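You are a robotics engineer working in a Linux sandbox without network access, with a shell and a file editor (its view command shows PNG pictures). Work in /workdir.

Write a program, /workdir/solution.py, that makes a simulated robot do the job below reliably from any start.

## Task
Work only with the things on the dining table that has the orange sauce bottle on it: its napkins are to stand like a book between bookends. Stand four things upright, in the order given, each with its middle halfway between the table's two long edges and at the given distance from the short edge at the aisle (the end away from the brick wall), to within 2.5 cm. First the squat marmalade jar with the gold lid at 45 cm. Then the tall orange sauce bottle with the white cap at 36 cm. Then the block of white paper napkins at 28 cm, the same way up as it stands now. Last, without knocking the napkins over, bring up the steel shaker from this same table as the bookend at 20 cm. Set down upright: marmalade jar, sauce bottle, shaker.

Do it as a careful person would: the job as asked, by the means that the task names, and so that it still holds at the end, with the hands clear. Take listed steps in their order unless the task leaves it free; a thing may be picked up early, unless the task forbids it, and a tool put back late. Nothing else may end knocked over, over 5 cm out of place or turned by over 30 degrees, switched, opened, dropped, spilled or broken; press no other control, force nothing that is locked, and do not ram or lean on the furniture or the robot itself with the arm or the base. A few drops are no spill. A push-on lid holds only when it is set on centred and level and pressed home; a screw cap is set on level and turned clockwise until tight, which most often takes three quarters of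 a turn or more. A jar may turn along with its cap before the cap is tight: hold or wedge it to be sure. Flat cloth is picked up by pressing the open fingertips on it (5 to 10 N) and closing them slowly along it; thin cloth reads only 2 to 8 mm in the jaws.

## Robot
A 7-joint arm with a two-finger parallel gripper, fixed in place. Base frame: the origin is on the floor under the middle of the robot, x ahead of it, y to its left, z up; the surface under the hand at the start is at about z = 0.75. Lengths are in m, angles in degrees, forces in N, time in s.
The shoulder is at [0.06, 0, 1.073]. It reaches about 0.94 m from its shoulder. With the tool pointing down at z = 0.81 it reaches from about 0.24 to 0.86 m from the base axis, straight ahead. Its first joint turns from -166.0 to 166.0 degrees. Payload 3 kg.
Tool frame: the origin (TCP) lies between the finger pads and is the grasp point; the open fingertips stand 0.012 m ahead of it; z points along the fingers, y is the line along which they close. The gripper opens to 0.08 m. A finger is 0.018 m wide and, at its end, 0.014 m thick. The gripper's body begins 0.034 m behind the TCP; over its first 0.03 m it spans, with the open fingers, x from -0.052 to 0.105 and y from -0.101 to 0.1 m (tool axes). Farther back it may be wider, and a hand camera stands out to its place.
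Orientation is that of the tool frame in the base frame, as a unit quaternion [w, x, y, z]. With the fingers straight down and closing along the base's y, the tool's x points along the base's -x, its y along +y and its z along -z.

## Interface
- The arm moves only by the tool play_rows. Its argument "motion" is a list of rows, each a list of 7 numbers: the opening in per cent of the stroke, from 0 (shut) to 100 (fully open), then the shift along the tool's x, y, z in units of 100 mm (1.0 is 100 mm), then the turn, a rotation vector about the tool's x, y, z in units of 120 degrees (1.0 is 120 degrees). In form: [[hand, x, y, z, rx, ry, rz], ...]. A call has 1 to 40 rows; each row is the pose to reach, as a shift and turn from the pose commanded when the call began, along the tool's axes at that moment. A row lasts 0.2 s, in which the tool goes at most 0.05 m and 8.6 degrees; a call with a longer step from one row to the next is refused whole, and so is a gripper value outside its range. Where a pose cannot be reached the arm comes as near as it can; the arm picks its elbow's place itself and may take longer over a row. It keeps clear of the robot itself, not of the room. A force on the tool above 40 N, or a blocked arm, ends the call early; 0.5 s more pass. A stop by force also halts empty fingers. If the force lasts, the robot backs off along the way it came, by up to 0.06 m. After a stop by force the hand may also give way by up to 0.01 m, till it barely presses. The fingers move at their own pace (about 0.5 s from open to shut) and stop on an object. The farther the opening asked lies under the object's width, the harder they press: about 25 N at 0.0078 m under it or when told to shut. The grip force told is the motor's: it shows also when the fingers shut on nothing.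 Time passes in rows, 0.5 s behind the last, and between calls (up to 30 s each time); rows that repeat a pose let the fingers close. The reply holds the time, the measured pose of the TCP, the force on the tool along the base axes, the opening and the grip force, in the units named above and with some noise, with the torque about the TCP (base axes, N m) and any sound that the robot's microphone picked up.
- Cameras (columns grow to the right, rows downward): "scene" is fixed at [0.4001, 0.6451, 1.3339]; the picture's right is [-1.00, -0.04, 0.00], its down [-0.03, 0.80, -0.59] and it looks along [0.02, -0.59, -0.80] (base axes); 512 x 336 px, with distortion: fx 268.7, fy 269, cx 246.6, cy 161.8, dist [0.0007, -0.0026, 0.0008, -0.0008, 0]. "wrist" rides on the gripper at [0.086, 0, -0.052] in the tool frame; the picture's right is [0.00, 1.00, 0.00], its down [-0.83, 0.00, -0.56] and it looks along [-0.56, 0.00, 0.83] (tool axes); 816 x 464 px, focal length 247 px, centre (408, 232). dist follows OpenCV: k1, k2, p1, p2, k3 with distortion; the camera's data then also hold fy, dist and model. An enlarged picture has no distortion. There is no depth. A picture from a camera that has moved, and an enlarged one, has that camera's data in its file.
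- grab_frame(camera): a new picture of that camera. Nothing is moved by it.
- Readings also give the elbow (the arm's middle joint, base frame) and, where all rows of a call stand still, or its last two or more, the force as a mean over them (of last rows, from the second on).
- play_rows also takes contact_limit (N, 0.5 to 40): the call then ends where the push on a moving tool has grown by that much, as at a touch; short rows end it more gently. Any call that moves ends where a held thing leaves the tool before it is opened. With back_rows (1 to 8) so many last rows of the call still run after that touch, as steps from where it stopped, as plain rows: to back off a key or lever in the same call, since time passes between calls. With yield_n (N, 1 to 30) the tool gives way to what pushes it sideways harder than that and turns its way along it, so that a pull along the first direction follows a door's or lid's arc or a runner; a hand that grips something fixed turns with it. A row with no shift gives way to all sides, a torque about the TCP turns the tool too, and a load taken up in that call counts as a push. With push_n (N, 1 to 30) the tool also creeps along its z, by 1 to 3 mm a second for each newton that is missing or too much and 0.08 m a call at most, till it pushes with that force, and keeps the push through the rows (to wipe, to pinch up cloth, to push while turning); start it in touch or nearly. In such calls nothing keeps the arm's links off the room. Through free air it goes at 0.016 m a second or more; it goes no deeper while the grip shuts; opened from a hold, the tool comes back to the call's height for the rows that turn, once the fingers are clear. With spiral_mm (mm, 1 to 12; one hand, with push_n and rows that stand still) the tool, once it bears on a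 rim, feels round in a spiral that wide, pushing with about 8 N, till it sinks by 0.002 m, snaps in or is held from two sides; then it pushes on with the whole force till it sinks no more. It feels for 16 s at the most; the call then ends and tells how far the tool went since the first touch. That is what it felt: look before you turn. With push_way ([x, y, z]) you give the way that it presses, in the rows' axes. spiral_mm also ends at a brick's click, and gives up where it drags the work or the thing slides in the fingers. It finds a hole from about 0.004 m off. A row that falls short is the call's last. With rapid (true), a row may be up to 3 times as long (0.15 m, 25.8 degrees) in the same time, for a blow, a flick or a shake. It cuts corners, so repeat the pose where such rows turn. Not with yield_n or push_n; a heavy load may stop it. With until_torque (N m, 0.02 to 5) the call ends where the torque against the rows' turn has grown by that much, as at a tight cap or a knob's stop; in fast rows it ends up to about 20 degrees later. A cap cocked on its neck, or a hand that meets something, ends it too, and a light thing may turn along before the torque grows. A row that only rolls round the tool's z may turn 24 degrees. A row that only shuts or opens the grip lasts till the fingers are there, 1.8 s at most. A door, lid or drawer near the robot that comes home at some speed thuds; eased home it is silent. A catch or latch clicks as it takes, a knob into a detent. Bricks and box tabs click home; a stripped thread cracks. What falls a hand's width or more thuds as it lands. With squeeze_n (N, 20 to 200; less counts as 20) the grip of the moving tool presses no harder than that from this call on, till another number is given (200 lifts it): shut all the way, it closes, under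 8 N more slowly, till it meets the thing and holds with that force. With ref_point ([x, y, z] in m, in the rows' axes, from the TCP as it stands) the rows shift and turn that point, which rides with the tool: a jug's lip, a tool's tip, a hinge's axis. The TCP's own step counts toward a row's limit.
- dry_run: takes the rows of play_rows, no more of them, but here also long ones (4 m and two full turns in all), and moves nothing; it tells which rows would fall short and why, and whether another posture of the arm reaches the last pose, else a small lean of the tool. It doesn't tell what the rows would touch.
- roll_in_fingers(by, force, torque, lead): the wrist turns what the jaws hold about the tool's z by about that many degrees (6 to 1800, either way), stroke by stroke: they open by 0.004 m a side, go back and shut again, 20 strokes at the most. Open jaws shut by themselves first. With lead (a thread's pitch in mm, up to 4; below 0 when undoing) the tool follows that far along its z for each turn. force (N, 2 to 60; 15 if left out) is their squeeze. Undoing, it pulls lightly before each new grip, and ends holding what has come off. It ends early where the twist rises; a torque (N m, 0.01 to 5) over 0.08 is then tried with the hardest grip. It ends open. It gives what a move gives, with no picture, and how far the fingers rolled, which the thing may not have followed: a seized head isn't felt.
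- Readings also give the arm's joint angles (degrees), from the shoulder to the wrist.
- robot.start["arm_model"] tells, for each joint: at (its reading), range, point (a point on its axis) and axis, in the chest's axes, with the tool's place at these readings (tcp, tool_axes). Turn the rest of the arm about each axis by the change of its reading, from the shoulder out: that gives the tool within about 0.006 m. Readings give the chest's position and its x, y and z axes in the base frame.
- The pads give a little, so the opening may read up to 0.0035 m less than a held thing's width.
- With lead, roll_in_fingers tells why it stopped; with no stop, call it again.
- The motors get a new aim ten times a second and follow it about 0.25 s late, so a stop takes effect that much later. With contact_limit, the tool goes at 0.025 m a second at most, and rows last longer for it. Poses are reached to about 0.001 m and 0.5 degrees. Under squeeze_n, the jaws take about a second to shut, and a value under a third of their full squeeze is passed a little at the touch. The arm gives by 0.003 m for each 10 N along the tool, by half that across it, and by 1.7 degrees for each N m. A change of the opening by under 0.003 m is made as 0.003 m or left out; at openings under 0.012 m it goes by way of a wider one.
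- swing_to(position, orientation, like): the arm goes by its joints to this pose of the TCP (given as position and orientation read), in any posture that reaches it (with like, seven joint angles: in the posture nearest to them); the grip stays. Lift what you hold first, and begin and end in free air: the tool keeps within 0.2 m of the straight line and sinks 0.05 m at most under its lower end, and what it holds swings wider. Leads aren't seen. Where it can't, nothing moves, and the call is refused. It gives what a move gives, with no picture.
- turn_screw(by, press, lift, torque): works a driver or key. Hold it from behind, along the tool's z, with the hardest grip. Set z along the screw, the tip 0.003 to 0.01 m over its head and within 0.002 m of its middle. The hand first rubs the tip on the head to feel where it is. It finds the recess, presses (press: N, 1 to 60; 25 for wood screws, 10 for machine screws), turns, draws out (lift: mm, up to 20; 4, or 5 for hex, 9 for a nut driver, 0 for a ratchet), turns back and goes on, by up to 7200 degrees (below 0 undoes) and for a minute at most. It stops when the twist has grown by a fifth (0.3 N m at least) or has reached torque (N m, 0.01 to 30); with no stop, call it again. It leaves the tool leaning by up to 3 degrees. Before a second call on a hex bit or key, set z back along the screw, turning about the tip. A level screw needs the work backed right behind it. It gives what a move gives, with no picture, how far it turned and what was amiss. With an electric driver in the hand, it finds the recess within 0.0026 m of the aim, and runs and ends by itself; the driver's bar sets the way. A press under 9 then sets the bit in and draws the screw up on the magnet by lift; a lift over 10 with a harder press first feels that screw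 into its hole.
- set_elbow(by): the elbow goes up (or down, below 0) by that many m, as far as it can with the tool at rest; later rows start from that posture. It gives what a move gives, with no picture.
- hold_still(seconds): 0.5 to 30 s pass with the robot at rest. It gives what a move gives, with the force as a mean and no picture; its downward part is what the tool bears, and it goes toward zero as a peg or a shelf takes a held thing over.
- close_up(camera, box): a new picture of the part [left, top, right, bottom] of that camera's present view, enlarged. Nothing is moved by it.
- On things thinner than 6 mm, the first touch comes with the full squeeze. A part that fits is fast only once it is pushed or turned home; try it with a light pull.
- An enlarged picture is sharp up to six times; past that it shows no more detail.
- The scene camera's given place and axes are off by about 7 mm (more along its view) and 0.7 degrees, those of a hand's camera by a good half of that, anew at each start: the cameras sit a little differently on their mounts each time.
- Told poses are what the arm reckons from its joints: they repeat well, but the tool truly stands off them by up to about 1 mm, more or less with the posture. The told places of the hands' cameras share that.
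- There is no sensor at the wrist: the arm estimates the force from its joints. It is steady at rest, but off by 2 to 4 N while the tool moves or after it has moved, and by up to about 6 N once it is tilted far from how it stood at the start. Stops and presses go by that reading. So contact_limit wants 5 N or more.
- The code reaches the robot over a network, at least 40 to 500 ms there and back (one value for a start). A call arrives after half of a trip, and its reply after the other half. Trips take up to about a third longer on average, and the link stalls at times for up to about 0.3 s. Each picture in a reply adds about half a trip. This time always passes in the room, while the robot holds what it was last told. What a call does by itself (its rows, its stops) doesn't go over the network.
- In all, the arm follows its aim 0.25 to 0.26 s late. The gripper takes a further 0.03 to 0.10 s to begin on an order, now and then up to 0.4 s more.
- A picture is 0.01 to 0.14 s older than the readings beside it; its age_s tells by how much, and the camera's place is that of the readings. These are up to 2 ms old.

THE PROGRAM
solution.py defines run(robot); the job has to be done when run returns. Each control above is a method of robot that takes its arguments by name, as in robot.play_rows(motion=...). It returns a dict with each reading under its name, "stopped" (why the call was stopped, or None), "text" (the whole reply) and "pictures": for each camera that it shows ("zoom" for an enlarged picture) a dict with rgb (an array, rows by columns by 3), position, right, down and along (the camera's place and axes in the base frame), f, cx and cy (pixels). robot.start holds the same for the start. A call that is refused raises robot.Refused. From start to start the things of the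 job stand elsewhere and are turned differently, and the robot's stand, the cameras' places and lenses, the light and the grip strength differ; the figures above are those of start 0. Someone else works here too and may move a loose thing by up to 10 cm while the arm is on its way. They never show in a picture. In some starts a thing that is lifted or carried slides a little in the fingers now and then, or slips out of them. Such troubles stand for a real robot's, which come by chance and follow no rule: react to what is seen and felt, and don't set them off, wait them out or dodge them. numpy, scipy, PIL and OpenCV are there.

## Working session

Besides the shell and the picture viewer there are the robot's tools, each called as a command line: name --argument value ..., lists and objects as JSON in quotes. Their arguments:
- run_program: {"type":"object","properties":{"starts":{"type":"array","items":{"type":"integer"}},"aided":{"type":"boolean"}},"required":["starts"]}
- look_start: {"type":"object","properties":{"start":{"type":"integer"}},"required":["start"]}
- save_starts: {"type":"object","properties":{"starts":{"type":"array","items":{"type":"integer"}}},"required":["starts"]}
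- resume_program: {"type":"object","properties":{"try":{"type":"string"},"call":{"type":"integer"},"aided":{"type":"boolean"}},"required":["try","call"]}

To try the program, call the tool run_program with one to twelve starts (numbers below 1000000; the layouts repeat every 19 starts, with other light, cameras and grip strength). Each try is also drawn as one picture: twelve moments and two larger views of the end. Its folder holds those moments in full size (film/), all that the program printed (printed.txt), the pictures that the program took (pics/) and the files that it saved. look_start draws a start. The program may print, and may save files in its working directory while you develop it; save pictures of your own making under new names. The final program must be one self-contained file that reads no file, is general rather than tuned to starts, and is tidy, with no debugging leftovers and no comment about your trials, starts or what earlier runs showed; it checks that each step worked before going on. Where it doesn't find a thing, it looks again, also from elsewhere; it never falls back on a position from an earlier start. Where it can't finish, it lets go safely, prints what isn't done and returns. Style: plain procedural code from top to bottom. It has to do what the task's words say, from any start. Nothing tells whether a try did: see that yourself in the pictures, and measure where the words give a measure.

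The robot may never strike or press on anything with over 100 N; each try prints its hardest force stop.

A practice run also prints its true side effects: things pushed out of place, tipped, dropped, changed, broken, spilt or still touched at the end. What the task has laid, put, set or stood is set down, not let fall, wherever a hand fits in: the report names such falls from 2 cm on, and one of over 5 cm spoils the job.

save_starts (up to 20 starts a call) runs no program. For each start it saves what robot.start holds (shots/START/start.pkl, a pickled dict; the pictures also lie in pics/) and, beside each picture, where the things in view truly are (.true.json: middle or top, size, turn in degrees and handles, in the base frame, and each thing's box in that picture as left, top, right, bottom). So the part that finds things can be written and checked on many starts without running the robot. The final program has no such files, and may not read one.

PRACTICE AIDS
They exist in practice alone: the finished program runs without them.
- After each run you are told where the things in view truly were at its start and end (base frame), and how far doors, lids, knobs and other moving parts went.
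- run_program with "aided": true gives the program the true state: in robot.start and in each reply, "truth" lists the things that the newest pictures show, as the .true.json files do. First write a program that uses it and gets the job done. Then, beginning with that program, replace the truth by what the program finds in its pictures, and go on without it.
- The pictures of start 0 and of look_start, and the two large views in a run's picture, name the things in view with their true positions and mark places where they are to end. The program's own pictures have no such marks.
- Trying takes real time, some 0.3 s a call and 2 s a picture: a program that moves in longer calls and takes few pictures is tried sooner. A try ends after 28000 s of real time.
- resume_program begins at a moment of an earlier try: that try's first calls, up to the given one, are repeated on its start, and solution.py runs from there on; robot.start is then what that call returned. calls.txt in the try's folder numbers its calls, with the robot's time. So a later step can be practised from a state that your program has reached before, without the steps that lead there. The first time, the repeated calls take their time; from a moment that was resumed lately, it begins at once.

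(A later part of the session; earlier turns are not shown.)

View /workdir/dev/sc_a.png

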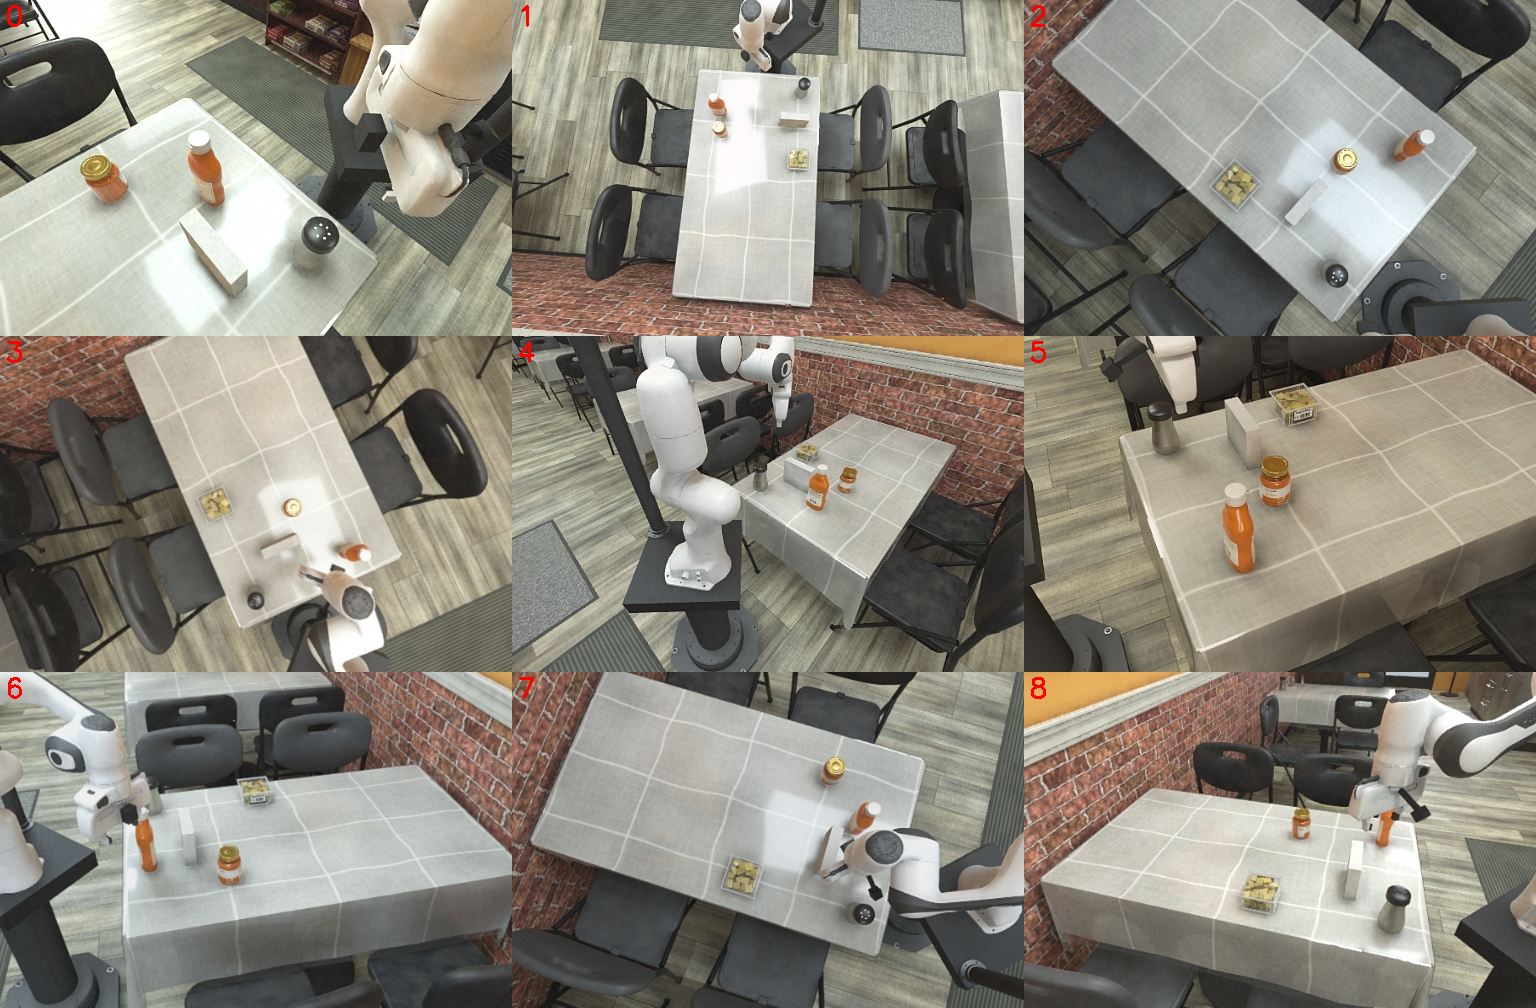

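View /workdir/dev/sc_b.png

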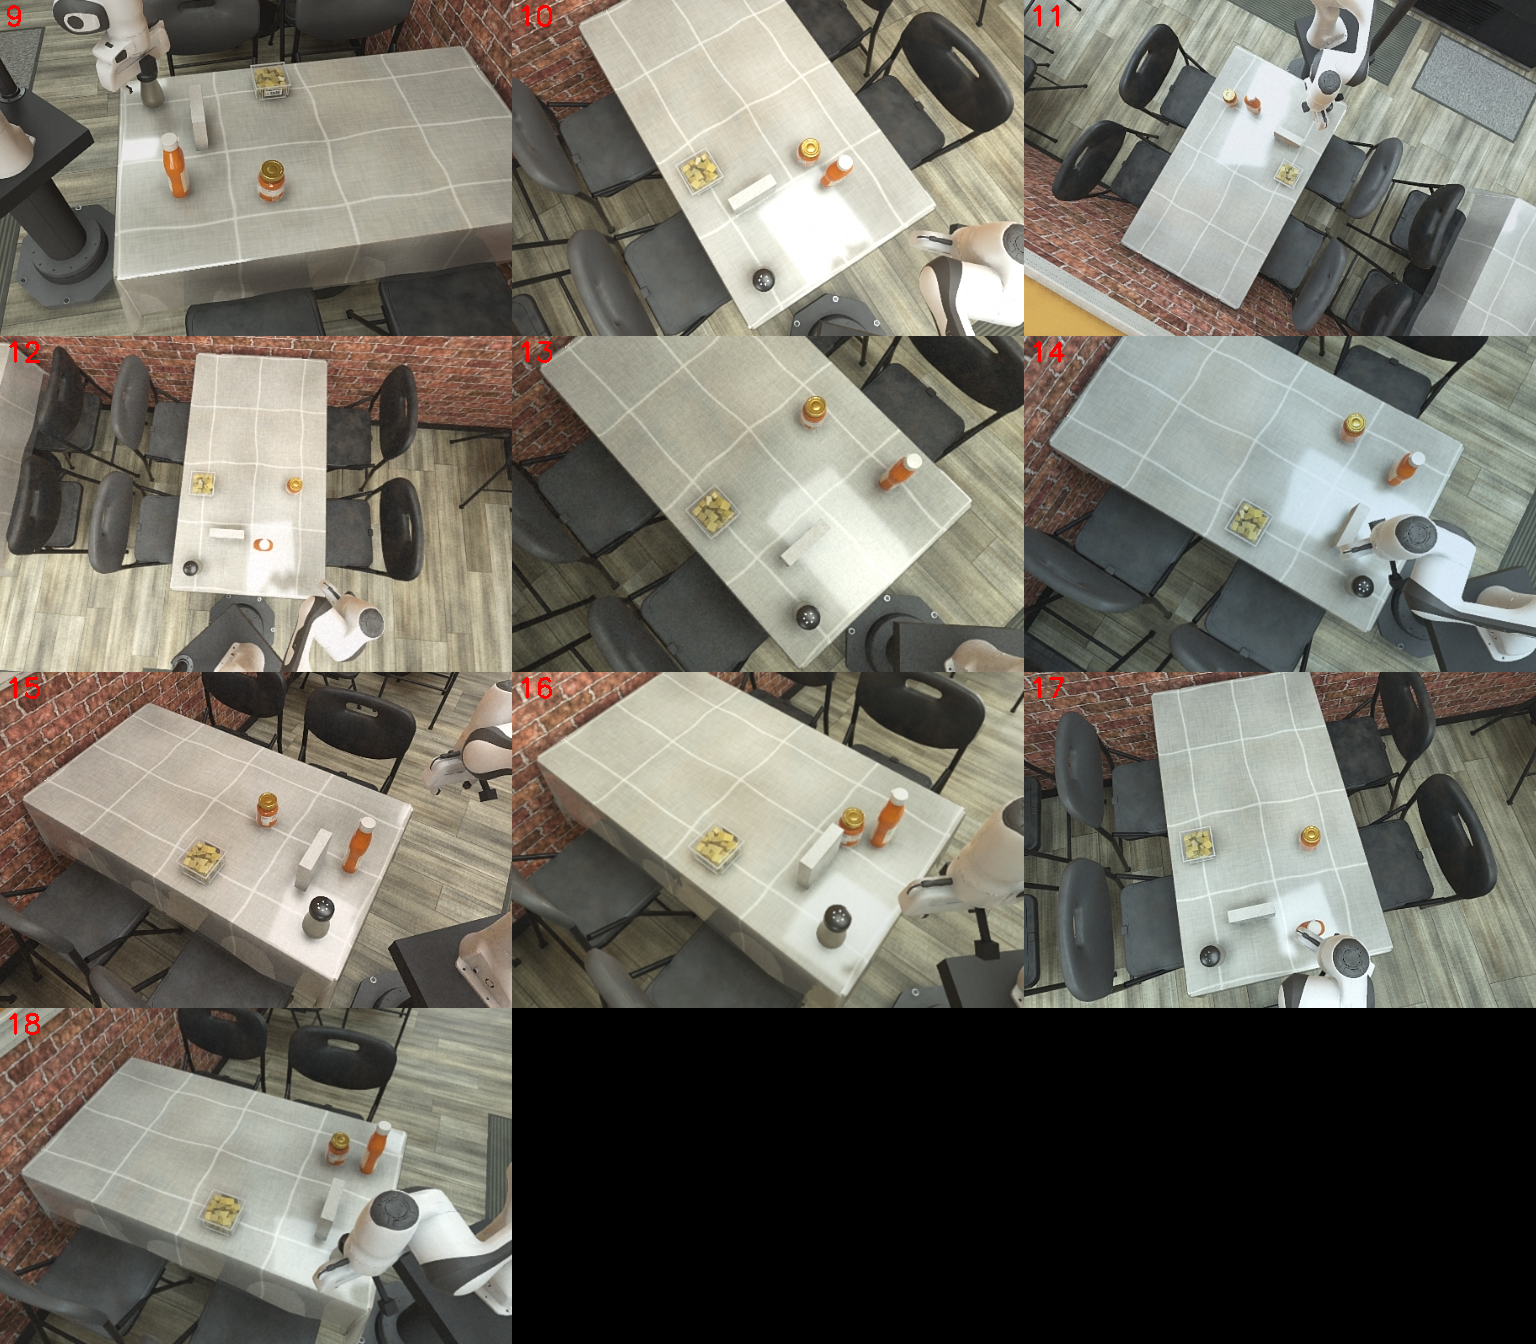

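View /workdir/dev/wr_a.png

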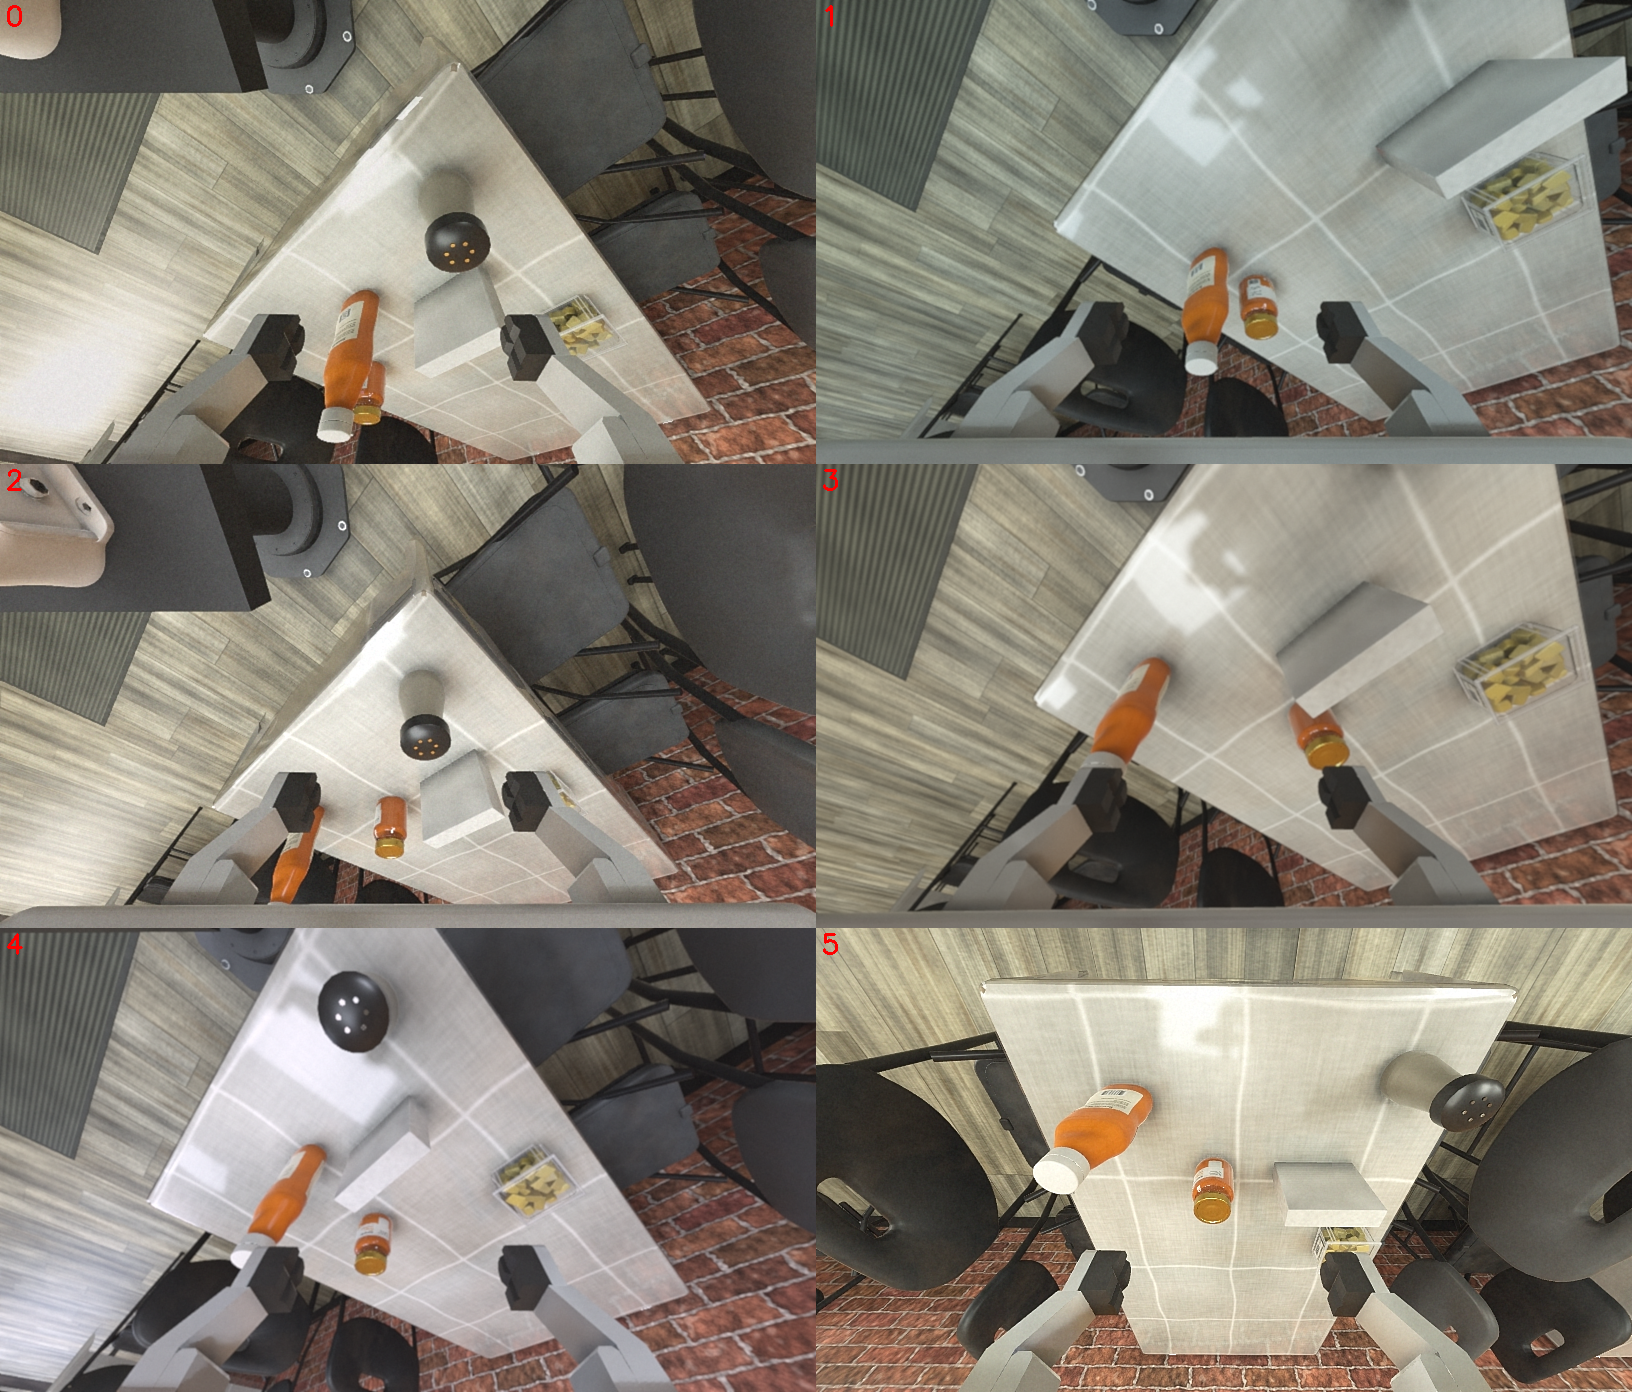

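look_start --start 5

```text
time: 0.0
position: [0.5088, -0.1508, 1.0834]
orientation: [0.0, 0.0, 1.0, 0.0]
contact_force: [0.0, 0.0, 0.0]
wrist_torque: [0.0, 0.0, 0.0]
grip_width: 0.0802
grip_force: 0.1
joint angles: [5.4, -14.3, -22.7, 131.4, -6.2, 62.0, -13.7]
elbow: [0.0579, -0.0319, 1.3981]
chest position: [-0.0, -0.0, 1.073]
chest axes: [[1.0, 0.0, 0.0], [0.0, 1.0, 0.0], [0.0, 0.0, 1.0]]
pictures: runs/002_start5/pics/000_scene.png, runs/002_start5/pics/000_wrist.png
```

```bash
cd /workdir && cat > dev/lib0.py <<'E'
import numpy as np, cv2, pickle, time
from scipy.spatial.transform import Rotation as Rot

def rot_of(reading):
    w,x,y,z=reading["orientation"]
    return Rot.from_quat([x,y,z,w]).as_matrix()
def tool_rot(heading,tilt):
    return Rot.from_euler("z",heading,degrees=True).as_matrix()@np.diag([1.,-1,-1])@Rot.from_euler("y",tilt,degrees=True).as_matrix()
def quat(R):
    x,y,z,w=Rot.from_matrix(R).as_quat(); return [float(w),float(x),float(y),float(z)]
S={}
def note(r,tag=''):
    S['last']=r
    print(tag,'t=%.1f'%r['time'],r['position'],'F',r['contact_force'],'T',r['wrist_torque'],'w',r['grip_width'],r['grip_force'],'q',r['joint angles'],r['stopped'], list(r.get('pictures',{})))
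    return r
def move(robot,p,R=None,hand=None,step=0.04,turn=7.,tag='',**kw):
    r=S['last']; p0=np.array(r['position']); R0=rot_of(r)
    if hand is not None: S['hand']=hand
    if R is None: R=R0
    d=R0.T@(np.array(p)-p0); w=Rot.from_matrix(R0.T@R).as_rotvec(degrees=True)
    n=int(min(38,max(1,np.ceil(1.5*max(np.linalg.norm(d)/step,np.linalg.norm(w)/turn)))))
    s=np.arange(1,n+1)/n; s=s*s*(3-2*s)
    rows=[[S['hand'],*(d*k/0.1),*(w*k/120)] for k in s]
    rows=[[float(v) for v in r] for r in rows]
    return note(robot.play_rows(motion=rows+[rows[-1]],**kw),tag)
def swing(robot,p,R,like=None,tag=''):
    kw={} if like is None else {'like':[float(v) for v in like]}
    return note(robot.swing_to(position=[float(v) for v in p],orientation=quat(R),**kw),'swing '+tag)
def truth(r):
    T=S.setdefault('T',{})
    t=r.get('truth')
    if t is None: return T
    if isinstance(t,dict): t=t.get('things',t)
    for x in t: T[x['name']]=x
    return T
LOG=[]
def keep(r,tag):
    LOG.append((tag,dict(r)))
def dump():
    pickle.dump(LOG,open('log.pkl','wb'))
E
cat > dev/exp1.py <<'E'
def run(robot):
    note(robot.start); S['hand']=100
    print(type(robot.start.get('truth')), robot.start.get('truth'))
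    T=truth(robot.start)
    tb=T['second dining table']; a=tb['yaw']; U=np.array([np.cos(np.radians(a)),np.sin(np.radians(a)),0]); V=np.array([-U[1],U[0],0])
    O=np.array(tb['top'])-0.56*U
    W=lambda u,v,h:O+u*U+v*V+[0,0,h]
    r=move(robot,np.array(robot.start['position'])+[0,0,0.1]); print(r['text']); print(r.keys())
    r=move(robot,W(0.1,0,0.40),tool_rot(a+180,20)); print(r['text'])
    r=robot.grab_frame(camera='wrist'); print(r.keys(), r['text']); keep(r,'survey1')
    # hand shape
    for k,(hd,tl) in enumerate([(180,0),(90,0),(0,0)]):
        r=move(robot,[0.42,0.36,1.1],tool_rot(hd,tl))
        r=robot.close_up(camera='scene',box=[100,0,400,230]); keep(r,'hand%d'%k)
    r=move(robot,W(0.25,0,0.40),tool_rot(a,34))
    r=robot.grab_frame(camera='wrist'); keep(r,'survey2')
    for n in ['orange marmalade jar','burger sauce bottle','paper napkins','oregano shaker']:
        c=np.array(T[n]['centre'])
        r=move(robot,[c[0]-0.12*U[0],c[1]-0.12*U[1],1.03],tool_rot(a,34))
        r=robot.grab_frame(camera='wrist'); keep(r,n)
        cam=r['pictures']['wrist']; d=c-cam['position']; px=cam['cx']+cam['f']*(d@cam['right'])/(d@cam['along']); py=cam['cy']+cam['f']*(d@cam['down'])/(d@cam['along'])
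        r=robot.close_up(camera='wrist',box=[int(px-90),int(max(0,py-110)),int(px+90),int(py+70)]); keep(r,n+' zoom'); print(r['text'])
    print(robot.dry_run(motion=[[100,0,0,8,0,0,0]]))
    dump()
E
cat dev/lib0.py dev/exp1.py > solution.py
```

```text
(no output)
```

run_program --starts '[0]' --aided true

```text
start 0: the program ran to its end; ended at 25 s after 24 calls; force stops 0; side effects: none; picture: runs/003_start0/film.png
truly, at the start (base frame, m): orange marmalade jar middle [0.744, 0.317, 0.801], turned 17.0 degrees; second dining table top [0.806, 0.636, 0.75], turned 45.0 degrees; burger sauce bottle middle [0.506, 0.315, 0.848], turned 135.0 degrees; paper napkins middle [0.472, 0.479, 0.812], turned 135.0 degrees; oregano shaker middle [0.283, 0.452, 0.815], turned 45.0 degrees; burger sauce bottle flip lid middle [0.507, 0.316, 0.95], turned to -0.0 degrees (shut 0.0, open 150.0)
truly, at the end (base frame, m): orange marmalade jar middle [0.744, 0.317, 0.801], turned 17.0 degrees; burger sauce bottle middle [0.506, 0.315, 0.848], turned 135.0 degrees; paper napkins middle [0.472, 0.479, 0.812], turned 135.0 degrees; oregano shaker middle [0.283, 0.452, 0.815], turned 45.0 degrees; burger sauce bottle flip lid middle [0.507, 0.316, 0.95], turned to -0.0 degrees (shut 0.0, open 150.0); lid middle [0.744, 0.317, 0.849], turned 17.0 degrees
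truly, parts that move: burger sauce bottle flip lid turns from 0 (shut) to 150 (open) degrees: -0 at the start, -0 to -0 on the way, -0 at the end
2.3, -2.6] T [0.3, -0.03, -0.01] w 0.0802 0.1 q [-27.0, -21.5, 65.7, 122.9, 21.3, 67.5, 118.5] None []
 t=15.7 [0.4205, 0.3574, 1.0996] F [0.4, 1.4, -1.7] T [-0.04, 0.18, 0.0] w 0.0802 0.0 q [-70.9, -98.2, 54.7, 115.9, 81.4, 125.3, 118.5] None []
 t=16.7 [0.4263, 0.359, 1.1029] F [-1.3, 0.3, -1.9] T [-0.03, -0.14, 0.01] w 0.0802 0.0 q [-71.6, -98.7, 54.2, 115.9, 82.9, 124.7, 118.7] None []
 t=19.8 [0.6601, 0.2325, 1.0302] F [0.3, -1.4, -1.6] T [0.36, -0.13, 0.09] w 0.0802 0.0 q [-88.0, -79.2, 80.0, 119.3, 108.3, 83.8, 105.2] None []
2.58 times; it has an f, cx and cy of its own
 t=22.5 [0.4393, 0.2298, 1.0305] F [0.9, -0.5, -1.4] T [0.25, 0.17, 0.15] w 0.0802 0.2 q [-50.8, -95.0, 69.0, 156.7, 105.0, 91.5, 110.5] None []
2.58 times; it has an f, cx and cy of its own
 t=23.5 [0.4395, 0.2311, 1.0304] F [1.1, -0.8, -0.9] T [0.2, 0.13, 0.18] w 0.0802 0.1 q [-50.8, -94.9, 69.0, 156.4, 104.9, 91.5, 110.7] None []
2.64 times; it has an f, cx and cy of its own
 t=24.5 [0.4395, 0.2311, 1.0304] F [1.0, -0.9, -0.9] T [0.2, 0.12, 0.17] w 0.0802 0.1 q [-50.8, -94.9, 69.0, 156.5, 104.9, 91.5, 110.7] None []
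2.58 times; it has an f, cx and cy of its own
{'stopped': None, 'text': 'would fall short: row 1 (row 1: joint 2, 3, 7 at its end (1 is at the shoulder); short by 0.222 m and 0.0 degrees; no clear posture reaches the last pose from here)', 'would fall short': 'row 1 (row 1: joint 2, 3, 7 at its end (1 is at the shoulder); short by 0.222 m and 0.0 degrees; no clear posture reaches the last pose from here)', 'truth': [{'name': 'orange marmalade jar', 'centre': [0.744, 0.317, 0.801], 'size': [0.072, 0.072, 0.103], 'yaw': 17.0, 'tilt': 0, 'foot_top_z': [0.75, 0.853]}, {'name': 'burger sauce bottle', 'centre': [0.506, 0.315, 0.848], 'size': [0.082, 0.052, 0.195], 'yaw': 135.0, 'tilt': 0, 'foot_top_z': [0.75, 0.945]}, {'name': 'paper napkins', 'centre': [0.472, 0.479, 0.812], 'size': [0.147, 0.037, 0.124], 'yaw': 135.0, 'tilt': 0, 'foot_top_z': [0.75, 0.874]}, {'name': 'oregano shaker', 'centre': [0.283, 0.452, 0.815], 'size': [0.074, 0.074, 0.13], 'yaw': 45.0, 'tilt': 0, 'foot_top_z': [0.75, 0.88]}, {'name': 'burger sauce bottle flip lid', 'centre': [0.507, 0.316, 0.95], 'handles': [[0.522, 0.331, 0.947]], 'moves': 'turns', 'axis': [0.71, -0.71, 0.0], 'pivot': [0.492, 0.301, 0.947], 'now': -0.0, 'shut_open': [0.0, 150.0]}, {'name': 'lid', 'centre': [0.744, 0.317, 0.849], 'size': [0.061, 0.061, 0.014], 'yaw': 17.0, 'tilt': 0, 'foot_top_z': [0.842, 0.856]}], 'pictures': {}}
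```

```bash
cd /workdir/runs/003_start0 && ls . pics film && cut -c1-330 printed.txt | head -60; cat calls.txt | cut -c1-200 | head -8
```

```text
.:
calls.txt
film
film.png
log.pkl
pics
printed.txt
solution.py

film:
00_0s.png
01_0s.png
02_8s.png
03_8s.png
04_8s.png
05_13s.png
06_13s.png
07_20s.png
08_20s.png
09_20s.png
10_25s.png
11_25s.png

pics:
000_scene.json
000_scene.png
000_wrist.json
000_wrist.png
003_wrist.json
003_wrist.png
006_zoom.json
006_zoom.png
009_zoom.json
009_zoom.png
011_zoom.json
011_zoom.png
013_wrist.json
013_wrist.png
016_wrist.json
016_wrist.png
017_zoom.json
017_zoom.png
019_wrist.json
019_wrist.png
020_zoom.json
020_zoom.png
022_wrist.json
022_wrist.png
023_zoom.json
023_zoom.png
025_wrist.json
025_wrist.png
026_zoom.json
026_zoom.png
 t=0.0 [0.2214, 0.4021, 1.0135] F [0.0, 0.0, 0.0] T [0.0, 0.0, 0.0] w 0.0802 0.0 q [67.8, -15.4, 0.4, 144.7, 0.1, 50.7, 68.0] None ['scene', 'wrist']
<class 'list'> [{'name': 'orange marmalade jar', 'centre': [0.744, 0.317, 0.801], 'size': [0.072, 0.072, 0.103], 'yaw': 17.0, 'tilt': 0, 'foot_top_z': [0.75, 0.853]}, {'name': 'second dining table', 'top': [0.806, 0.636, 0.75], 'size': [1.12, 0.6], 'yaw': 45.0}, {'name': 'burger sauce bottle', 'centre': [0.506, 0.315, 0.848], 's
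 t=1.6 [0.2207, 0.4025, 1.1135] F [0.6, -0.2, -0.6] T [0.09, 0.16, 0.03] w 0.0802 0.0 q [66.6, -21.7, 1.5, 135.0, 0.6, 66.6, 67.7] None []
time: 1.6
position: [0.2207, 0.4025, 1.1135]
orientation: [0.0, -0.001, 1.0, 0.0]
contact_force: [0.6, -0.2, -0.6]
wrist_torque: [0.09, 0.16, 0.03]
grip_width: 0.0802
grip_force: 0.0
joint angles: [66.6, -21.7, 1.5, 135.0, 0.6, 66.6, 67.7]
elbow: [0.0419, -0.036, 1.397]
joints allow a turn about the tool's z of: [60.0, -320.0]
chest position: [-0.0, 0.0001, 1.0729]
chest axes: [[1.0, 0.0, 0.0], [0.0, 1.0, 0.0], [0.0, 0.0, 1.0]]
dict_keys(['stopped', 'text', 'time', 'position', 'orientation', 'contact_force', 'wrist_torque', 'grip_width', 'grip_force', 'joint angles', 'elbow', "joints allow a turn about the tool's z of", 'chest position', 'chest axes', 'truth', 'pictures'])
 t=4.5 [0.4812, 0.3102, 1.1498] F [0.6, -0.2, -1.1] T [-0.11, 0.15, -0.19] w 0.0802 0.0 q [54.6, 6.9, -18.3, 96.1, -0.9, 97.3, -8.6] None []
time: 4.5
position: [0.4812, 0.3102, 1.1498]
orientation: [-0.161, -0.375, 0.911, -0.067]
contact_force: [0.6, -0.2, -1.1]
wrist_torque: [-0.11, 0.15, -0.19]
grip_width: 0.0802
grip_force: 0.0
joint angles: [54.6, 6.9, -18.3, 96.1, -0.9, 97.3, -8.6]
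elbow: [0.1482, 0.0791, 1.377]
joints allow a turn about the tool's z of: [130.0, -200.0]
chest position: [-0.0, 0.0001, 1.0729]
chest axes: [[1.0, 0.0, 0.0], [0.0, 1.0, 0.0], [0.0, 0.0, 1.0]]
dict_keys(['stopped', 'text', 'taken', 'truth', 'pictures']) taken
 t=7.6 [0.4202, 0.36, 1.101] F [0.3, -0.5, -1.6] T [0.12, 0.05, 0.02] w 0.0802 0.1 q [63.3, -8.2, -17.6, 123.0, -2.6, 65.0, 46.8] None []
 t=12.9 [0.4193, 0.36, 1.0988] F [-0.1, -2.3, -2.6] T [0.3, -0.03, -0.01] w 0.0802 0.1 q [-27.0, -21.5, 65.7, 122.9, 21.3, 67.5, 118.5] None []
 t=15.7 [0.4205, 0.3574, 1.0996] F [0.4, 1.4, -1.7] T [-0.04, 0.18, 0.0] w 0.0802 0.0 q [-70.9, -98.2, 54.7, 115.9, 81.4, 125.3, 118.5] None []
 t=16.7 [0.4263, 0.359, 1.1029] F [-1.3, 0.3, -1.9] T [-0.03, -0.14, 0.01] w 0.0802 0.0 q [-71.6, -98.7, 54.2, 115.9, 82.9, 124.7, 118.7] None []
 t=19.8 [0.6601, 0.2325, 1.0302] F [0.3, -1.4, -1.6] T [0.36, -0.13, 0.09] w 0.0802 0.0 q [-88.0, -79.2, 80.0, 119.3, 108.3, 83.8, 105.2] None []
2.58 times; it has an f, cx and cy of its own
 t=22.5 [0.4393, 0.2298, 1.0305] F [0.9, -0.5, -1.4] T [0.25, 0.17, 0.15] w 0.0802 0.2 q [-50.8, -95.0, 69.0, 156.7, 105.0, 91.5, 110.5] None []
2.58 times; it has an f, cx and cy of its own
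 t=23.5 [0.4395, 0.2311, 1.0304] F [1.1, -0.8, -0.9] T [0.2, 0.13, 0.18] w 0.0802 0.1 q [-50.8, -94.9, 69.0, 156.4, 104.9, 91.5, 110.7] None []
2.64 times; it has an f, cx and cy of its own
 t=24.5 [0.4395, 0.2311, 1.0304] F [1.0, -0.9, -0.9] T [0.2, 0.12, 0.17] w 0.0802 0.1 q [-50.8, -94.9, 69.0, 156.5, 104.9, 91.5, 110.7] None []
2.58 times; it has an f, cx and cy of its own
{'stopped': None, 'text': 'would fall short: row 1 (row 1: joint 2, 3, 7 at its end (1 is at the shoulder); short by 0.222 m and 0.0 degrees; no clear posture reaches the last pose from here)', 'would fall short': 'row 1 (row 1: joint 2, 3, 7 at its end (1 is at the shoulder); short by 0.222 m and 0.0 degrees; no clear posture r
1 1.6 s play_rows
2 4.5 s play_rows
3 4.6 s grab_frame
4 7.6 s play_rows
5 7.7 s close_up
6 12.9 s play_rows
7 13.0 s close_up
8 15.7 s play_rows
```

View /workdir/runs/003_start0/film.png

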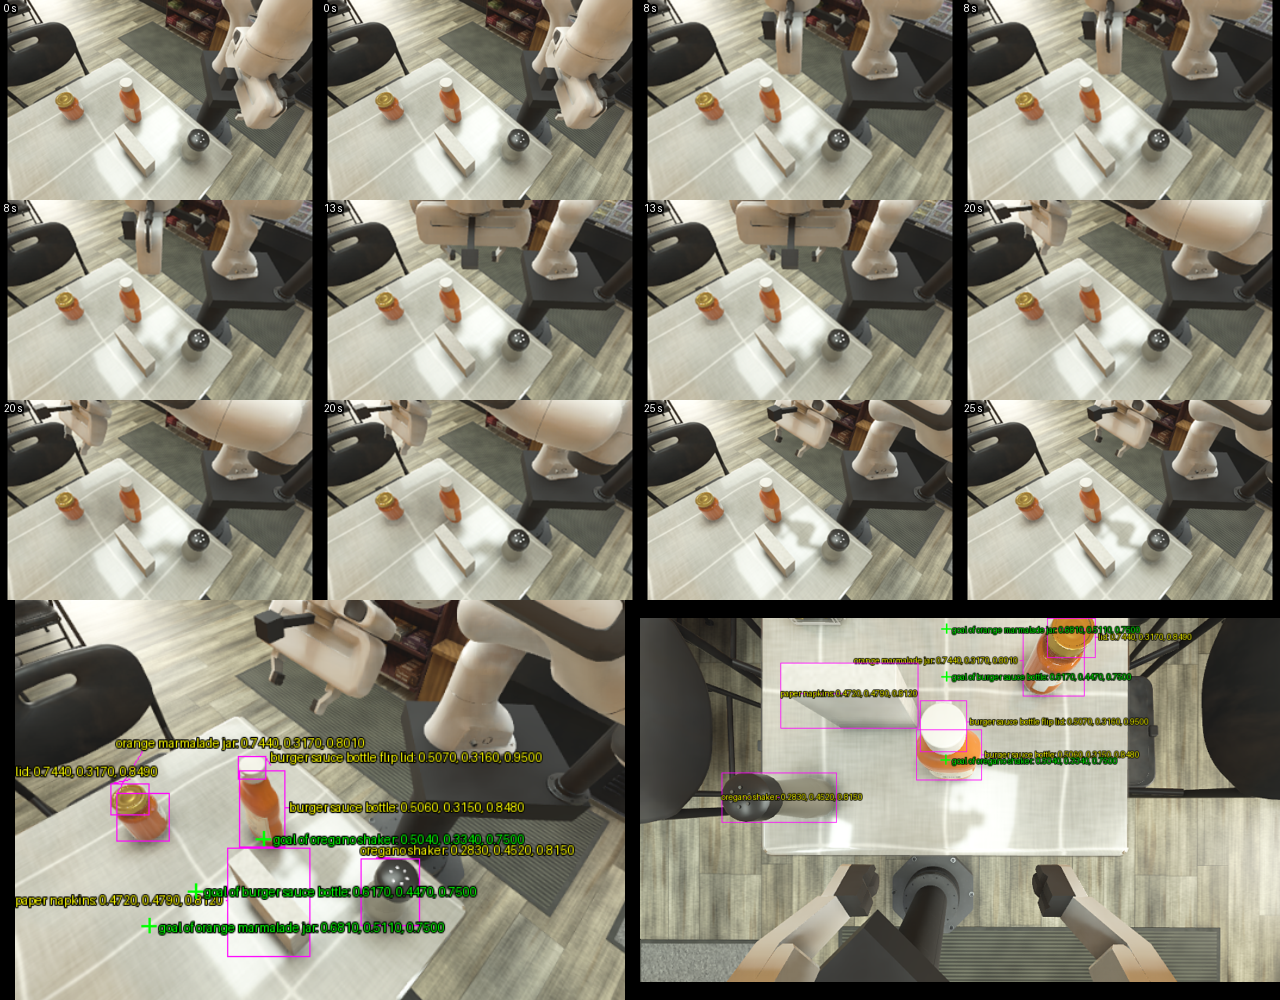

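```bash
cd /workdir/runs/003_start0/pics && python3 -c "
import cv2,numpy as np
ims=[cv2.imread(f) for f in ['006_zoom.png','009_zoom.png','011_zoom.png']]
print([i.shape for i in ims]); cv2.imwrite('/workdir/dev/v.png',np.hstack(ims))
ims=[cv2.imread(f) for f in ['003_wrist.png','013_wrist.png']]
cv2.imwrite('/workdir/dev/v2.png',np.hstack(ims))
"; cat 006_zoom.json 017_zoom.json
```

```text
[(333, 512, 3), (333, 512, 3), (333, 512, 3)]
{"position": [0.4001, 0.6451, 1.3339], "right": [-0.9994, -0.0356, 0.0], "down": [-0.0286, 0.8033, -0.5948], "along": [0.0212, -0.5945, -0.8038], "f": 388.3, "cx": 250.6, "cy": 234.2, "age_s": 0.086}{"position": [0.69, 0.2627, 1.1218], "right": [0.7079, -0.7063, 0.0014], "down": [-0.7063, -0.7079, 0.0051], "along": [-0.0025, -0.0045, -1.0], "f": 636.7, "cx": 410.6, "cy": 440.8, "age_s": 0.051}
```

View /workdir/dev/v.png

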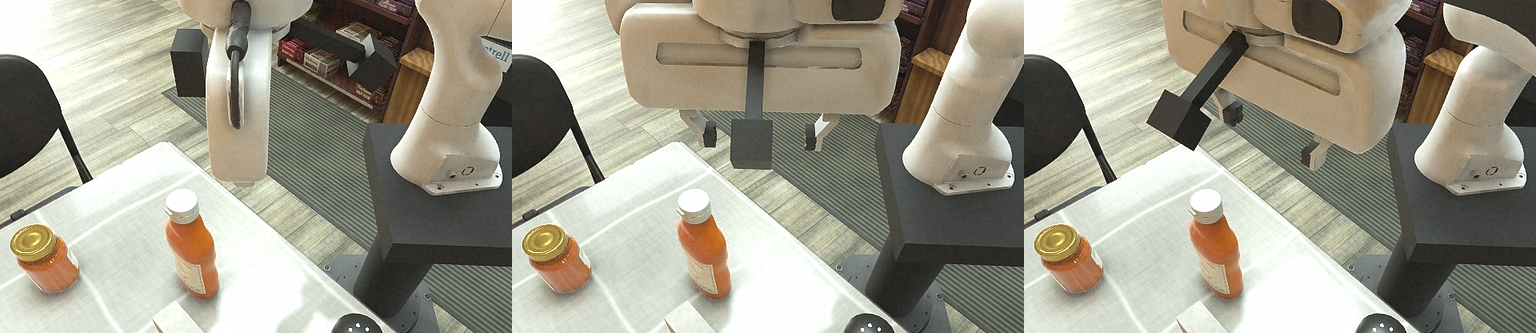

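View /workdir/dev/v2.png

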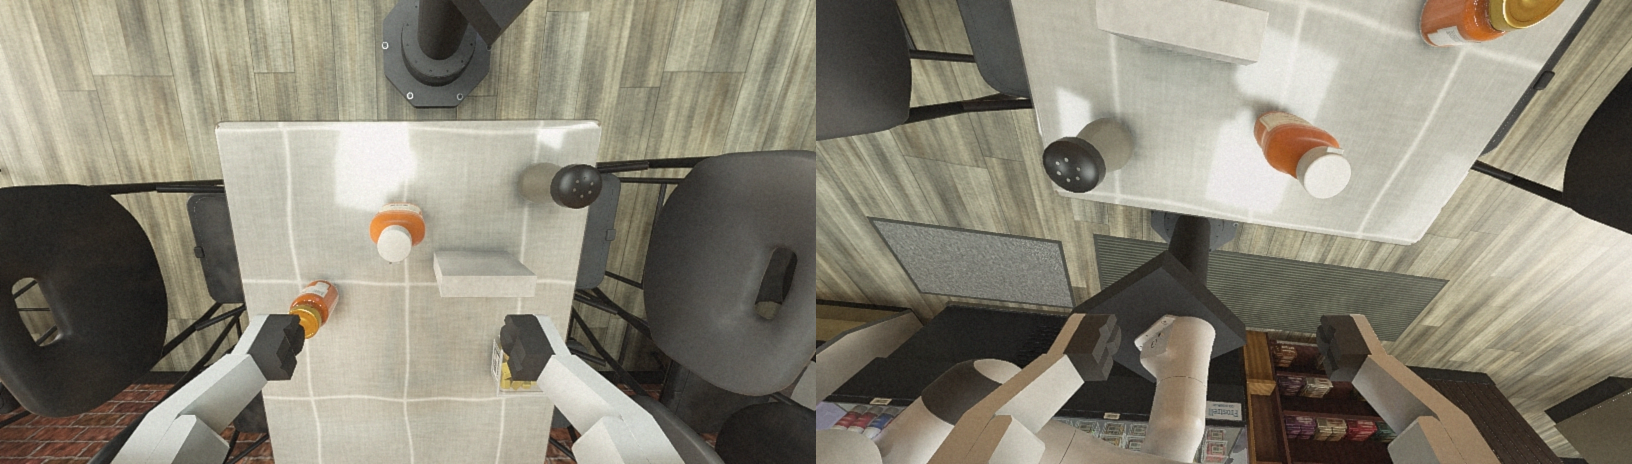

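```bash
cd /workdir && cat > dev/kin.py <<'E'

ARM={}
def read_arm(start):
    m=start["arm_model"]
    ARM.update({k:np.array(m[k],float) for k in ("at","range","point","axis","tcp","tool_axes")})
    ARM["axis"]/=np.linalg.norm(ARM["axis"],axis=1,keepdims=True)
    ARM["chest"]=np.array(start["chest position"])
def forward(q):
    n=len(q); R=np.tile(np.eye(3),(n,1,1)); t=np.tile(ARM["chest"],(n,1)); pts=[]; axs=[]
    for j in range(7):
        a,p=ARM["axis"][j],ARM["point"][j]
        pts.append(R@p+t); axs.append(R@a)
        Rj=Rot.from_rotvec(np.radians(q[:,j]-ARM["at"][j])[:,None]*a).as_matrix()
        R=R@Rj; t=pts[-1]-R@p
    return R@ARM["tcp"]+t,R@ARM["tool_axes"].T,np.stack(pts,1),np.stack(axs,1)
def postures(p,R,margin=6):
    p=np.atleast_2d(p); R=R.reshape(-1,3,3); n=len(p)
    wrist=p-0.2*R[:,:,2]-ARM["chest"]-ARM["point"][0]
    az=np.degrees(np.arctan2(wrist[:,1],wrist[:,0]))
    hd=np.degrees(np.arctan2(R[:,0,1],-R[:,1,1]))
    lo,hi=ARM["range"][:,0]+margin,ARM["range"][:,1]-margin
    q=np.tile([0.,10,0,110,0,60,0],(n,1)); q[:,0]=az; q[:,6]=135-(hd-az-45)%360
    for it in range(50):
        q=np.clip(q,lo,hi)
        pp,RR,pts,axs=forward(q)
        e=np.hstack([p-pp,0.2*Rot.from_matrix(R@RR.transpose(0,2,1)).as_rotvec()])
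        J=np.concatenate([np.cross(axs,pp[:,None]-pts),0.2*axs],2).transpose(0,2,1)
        pull=np.zeros((n,7)); pull[:,2]=-0.3*np.radians(q[:,2])*(it<35)
        step=pull+(J.transpose(0,2,1)@np.linalg.solve(J@J.transpose(0,2,1)+4e-4*np.eye(6),(e-(J@pull[...,None])[...,0])[...,None]))[...,0]
        q=q+np.degrees(step)*np.minimum(1,0.3/(np.abs(step).max(1,keepdims=True)+1e-9))
    return np.clip(q,lo,hi),np.linalg.norm(e,axis=1)<0.001
def go(robot,p,R,tag=''):
    q,ok=postures(np.array(p),R)
    if not ok[0]: print('IK fail',tag,q)
    r=swing(robot,p,R,q[0],tag); print('   want',q[0].round(1)); return r
def zoom(robot,c,half,tag):
    r=S['last']; R=rot_of(r); 
    g=robot.grab_frame(camera='wrist'); keep(g,tag)
    cam=g['pictures']['wrist']; d=np.array(c)-cam['position']; z=d@cam['along']; px=cam['cx']+cam['f']*(d@cam['right'])/z; py=cam['cy']+cam['f']*(d@cam['down'])/z
    h=half*cam['f']/z
    r=robot.close_up(camera='wrist',box=[int(max(0,px-h)),int(max(0,py-h)),int(min(816,px+h)),int(min(464,py+h))]); keep(r,tag+' zoom')
E
cat > dev/exp2.py <<'E'
def run(robot):
    note(robot.start); S['hand']=100; read_arm(robot.start)
    T=truth(robot.start)
    tb=T['second dining table']; a=tb['yaw']; U=np.array([np.cos(np.radians(a)),np.sin(np.radians(a)),0]); V=np.array([-U[1],U[0],0])
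    O=np.array(tb['top'])-0.56*U
    W=lambda u,v,h:O+u*U+v*V+[0,0,h]
    r=move(robot,np.array(robot.start['position'])+[0,0,0.08])
    for n,hd,back in [('orange marmalade jar',a+180-20,0.22),('burger sauce bottle',a+180+75,0.3),('oregano shaker',a+180-100,0.24)]:
        c=np.array(T[n]['centre']); e=np.array([np.cos(np.radians(hd)),np.sin(np.radians(hd)),0])
        R=tool_rot(hd,-25)
        campos=c+back*e+[0,0,0.15]
        p=campos-R@[0.086,0,-0.052]; p[2]=max(p[2],0.99)
        go(robot,[p[0],p[1],1.12],R,n)
        move(robot,p)
        zoom(robot,c,0.13 if 'bottle' in n else 0.09,n)
        move(robot,[p[0],p[1],1.12])
    for hd,tl,u,v in [(180,25,0.15,0),(0,25,0.3,0),(90,25,0.25,0.1),(270,25,0.25,-0.1)]:
        go(robot,W(u,v,0.4),tool_rot(a+hd,tl))
        keep(robot.grab_frame(camera='wrist'),'survey')
        move(robot,W(u,v,0.35))
        move(robot,W(u+0.05,v,0.35))
    dump()
E
cat dev/lib0.py dev/kin.py dev/exp2.py > solution.py
python3 - <<'E'
import pickle,numpy as np,time
exec(open('solution.py').read())
for i in (0,5,13):
    s=pickle.load(open(f'shots/{i}/start.pkl','rb')); read_arm(s)
    s2=pickle.load(open(f'shots/{i+1}/start.pkl','rb'))
    print(forward(np.array([s2['joint angles']]))[0],s2['position'])
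t=time.time();print(postures(np.array([[0.91,-0.12,0.85]]*4),np.array([tool_rot(-8,t) for t in (10,20,30,45)])),time.time()-t)
E
```

```text
[[0.39554319 0.26547583 1.06195297]] [0.3953, 0.2658, 1.0625]
[[0.47547407 0.09763856 1.02567081]] [0.4754, 0.0972, 1.0257]
[[0.35471146 0.38681659 1.02798639]] [0.3552, 0.3865, 1.028]
(array([[-8.02816362e+00,  8.26391578e+01, -2.34513980e-02,
         1.89281453e+01,  4.05685866e-02,  6.66875264e+01,
        -1.80034906e+02],
       [-8.03096820e+00,  6.86839520e+01,  2.27301171e-04,
         4.76699633e+01,  2.67711660e-02,  4.36473991e+01,
        -1.80041454e+02],
       [-8.02934687e+00,  6.30313043e+01,  1.97541138e-03,
         6.27256829e+01,  4.83539251e-02,  2.42443330e+01,
        -1.80062321e+02],
       [-8.04802961e+00,  6.26346055e+01,  4.07733794e-02,
         7.19416370e+01,  7.85704094e-02,  4.25084981e-01,
        -1.80116409e+02]]), array([False,  True,  True,  True])) 0.011629104614257812
```

run_program --starts '[13]' --aided true

```text
start 13: the program ran to its end; ended at 55 s after 32 calls; force stops 0; side effects: none; picture: runs/004_start13/film.png
truly, at the start (base frame, m): orange marmalade jar middle [0.753, 0.481, 0.801], turned -157.0 degrees; second dining table top [0.7, 0.672, 0.75], turned 45.0 degrees; burger sauce bottle middle [0.576, 0.242, 0.848], turned 135.0 degrees; paper napkins middle [0.367, 0.5, 0.812], turned 135.0 degrees; oregano shaker middle [0.177, 0.488, 0.815], turned 45.0 degrees
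truly, at the end (base frame, m): orange marmalade jar middle [0.753, 0.481, 0.801], turned -157.0 degrees; second dining table top [0.7, 0.672, 0.75], turned 45.0 degrees; burger sauce bottle middle [0.576, 0.242, 0.848], turned 135.0 degrees; paper napkins middle [0.367, 0.5, 0.812], turned 135.0 degrees; oregano shaker middle [0.177, 0.488, 0.815], turned 45.0 degrees; burger sauce bottle flip lid middle [0.577, 0.243, 0.95], turned to -0.0 degrees (shut 0.0, open 150.0); lid middle [0.753, 0.481, 0.849], turned -157.0 degrees
truly, parts that move: burger sauce bottle flip lid turns from 0 (shut) to 150 (open) degrees: -0 at the start, -0 to -0 on the way, -0 at the end
   24.22293051   20.13325494   77.65336185  -20.3148404
   101.49134385 -203.        ]]
swing oregano shaker t=18.8 [0.0966, 0.6027, 1.1199] F [0.3, 0.3, -0.1] T [0.12, 0.22, 0.01] w 0.0802 0.0 q [73.1, 24.7, 24.1, 77.6, -22.0, 101.9, -208.2] None []
   want [  76.    24.2   20.1   77.7  -20.3  101.5 -203. ]
 t=20.5 [0.0962, 0.6026, 0.9896] F [0.2, -0.3, -0.4] T [0.1, 0.24, 0.06] w 0.0802 0.1 q [70.9, 28.8, 24.7, 91.0, -24.0, 85.9, -203.1] None []
 t=22.6 [0.0968, 0.6029, 1.1206] F [0.8, 1.7, -0.5] T [-0.13, 0.23, -0.02] w 0.0802 0.0 q [73.0, 24.8, 24.3, 77.4, -21.9, 102.0, -208.1] None []
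swing  t=28.3 [0.4104, 0.3822, 1.1496] F [-0.7, -1.3, 0.5] T [0.13, 0.03, 0.02] w 0.0802 0.0 q [47.8, 9.4, -0.8, 92.3, 0.9, 103.2, 2.0] None []
   want [ 47.1   9.4   0.   92.2   0.9 103.4   2.1]
 t=29.6 [0.4098, 0.3822, 1.1007] F [-0.1, -0.4, 1.3] T [0.17, -0.06, 0.18] w 0.0802 0.1 q [47.5, 9.8, -0.4, 98.9, 0.9, 96.2, 1.9] None []
 t=30.8 [0.4454, 0.4174, 1.0995] F [0.8, -0.1, -0.7] T [0.0, 0.15, 0.14] w 0.0802 0.0 q [47.2, 19.5, -0.2, 85.4, 0.8, 100.0, 1.8] None []
swing  t=35.8 [0.5164, 0.488, 1.1497] F [-1.0, 0.7, 0.7] T [0.02, 0.12, 0.0] w 0.0802 0.0 q [37.8, 6.3, 9.6, 107.3, -2.8, 41.6, -176.1] None []
   want [  47.1    6.2   -0.   107.4   -1.3   41.5 -177.1]
 t=37.1 [0.5158, 0.488, 1.1005] F [0.7, 1.7, 2.7] T [-0.18, 0.32, 0.04] w 0.0802 0.0 q [37.6, 8.5, 9.8, 111.9, -3.8, 34.8, -175.2] None []
 t=38.2 [0.5509, 0.5238, 1.0996] F [-0.8, 0.3, 1.9] T [0.0, 0.21, 0.06] w 0.0802 0.0 q [38.1, 17.3, 9.8, 99.8, -5.7, 38.4, -174.3] None []
swing  t=45.1 [0.4103, 0.5235, 1.1507] F [-0.7, 0.0, 1.8] T [-0.03, -0.14, 0.07] w 0.0802 0.0 q [52.6, 10.8, -3.7, 95.4, 26.6, 73.8, 86.5] None []
   want [49.3 10.7  0.  95.6 26.1 73.5 86.8]
 t=46.4 [0.4098, 0.5234, 1.0997] F [0.8, 0.1, 1.4] T [0.09, 0.04, 0.15] w 0.0802 0.1 q [52.5, 12.0, -3.0, 100.9, 27.7, 67.6, 83.6] None []
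 t=47.6 [0.4457, 0.559, 1.0989] F [-1.6, 0.3, 0.3] T [-0.03, -0.26, 0.21] w 0.0802 0.0 q [51.5, 21.4, -2.8, 87.6, 27.4, 71.5, 84.9] None []
swing  t=52.3 [0.5514, 0.382, 1.1501] F [0.4, -0.4, 0.2] T [0.04, 0.23, 0.05] w 0.0802 0.1 q [40.1, 10.5, 5.5, 95.4, -27.0, 76.0, -82.2] None []
   want [ 45.1  10.5  -0.   95.5 -25.9  75.5 -83.1]
 t=53.6 [0.5512, 0.3826, 1.1004] F [1.2, -0.9, -0.8] T [0.07, 0.31, 0.09] w 0.0802 0.1 q [44.5, 11.7, 0.2, 100.9, -27.0, 69.5, -80.0] None []
 t=54.8 [0.5868, 0.4174, 1.0988] F [0.3, 0.1, -1.6] T [0.03, 0.17, 0.05] w 0.0802 0.1 q [44.5, 21.1, 0.4, 87.8, -26.5, 73.0, -81.6] None []
```

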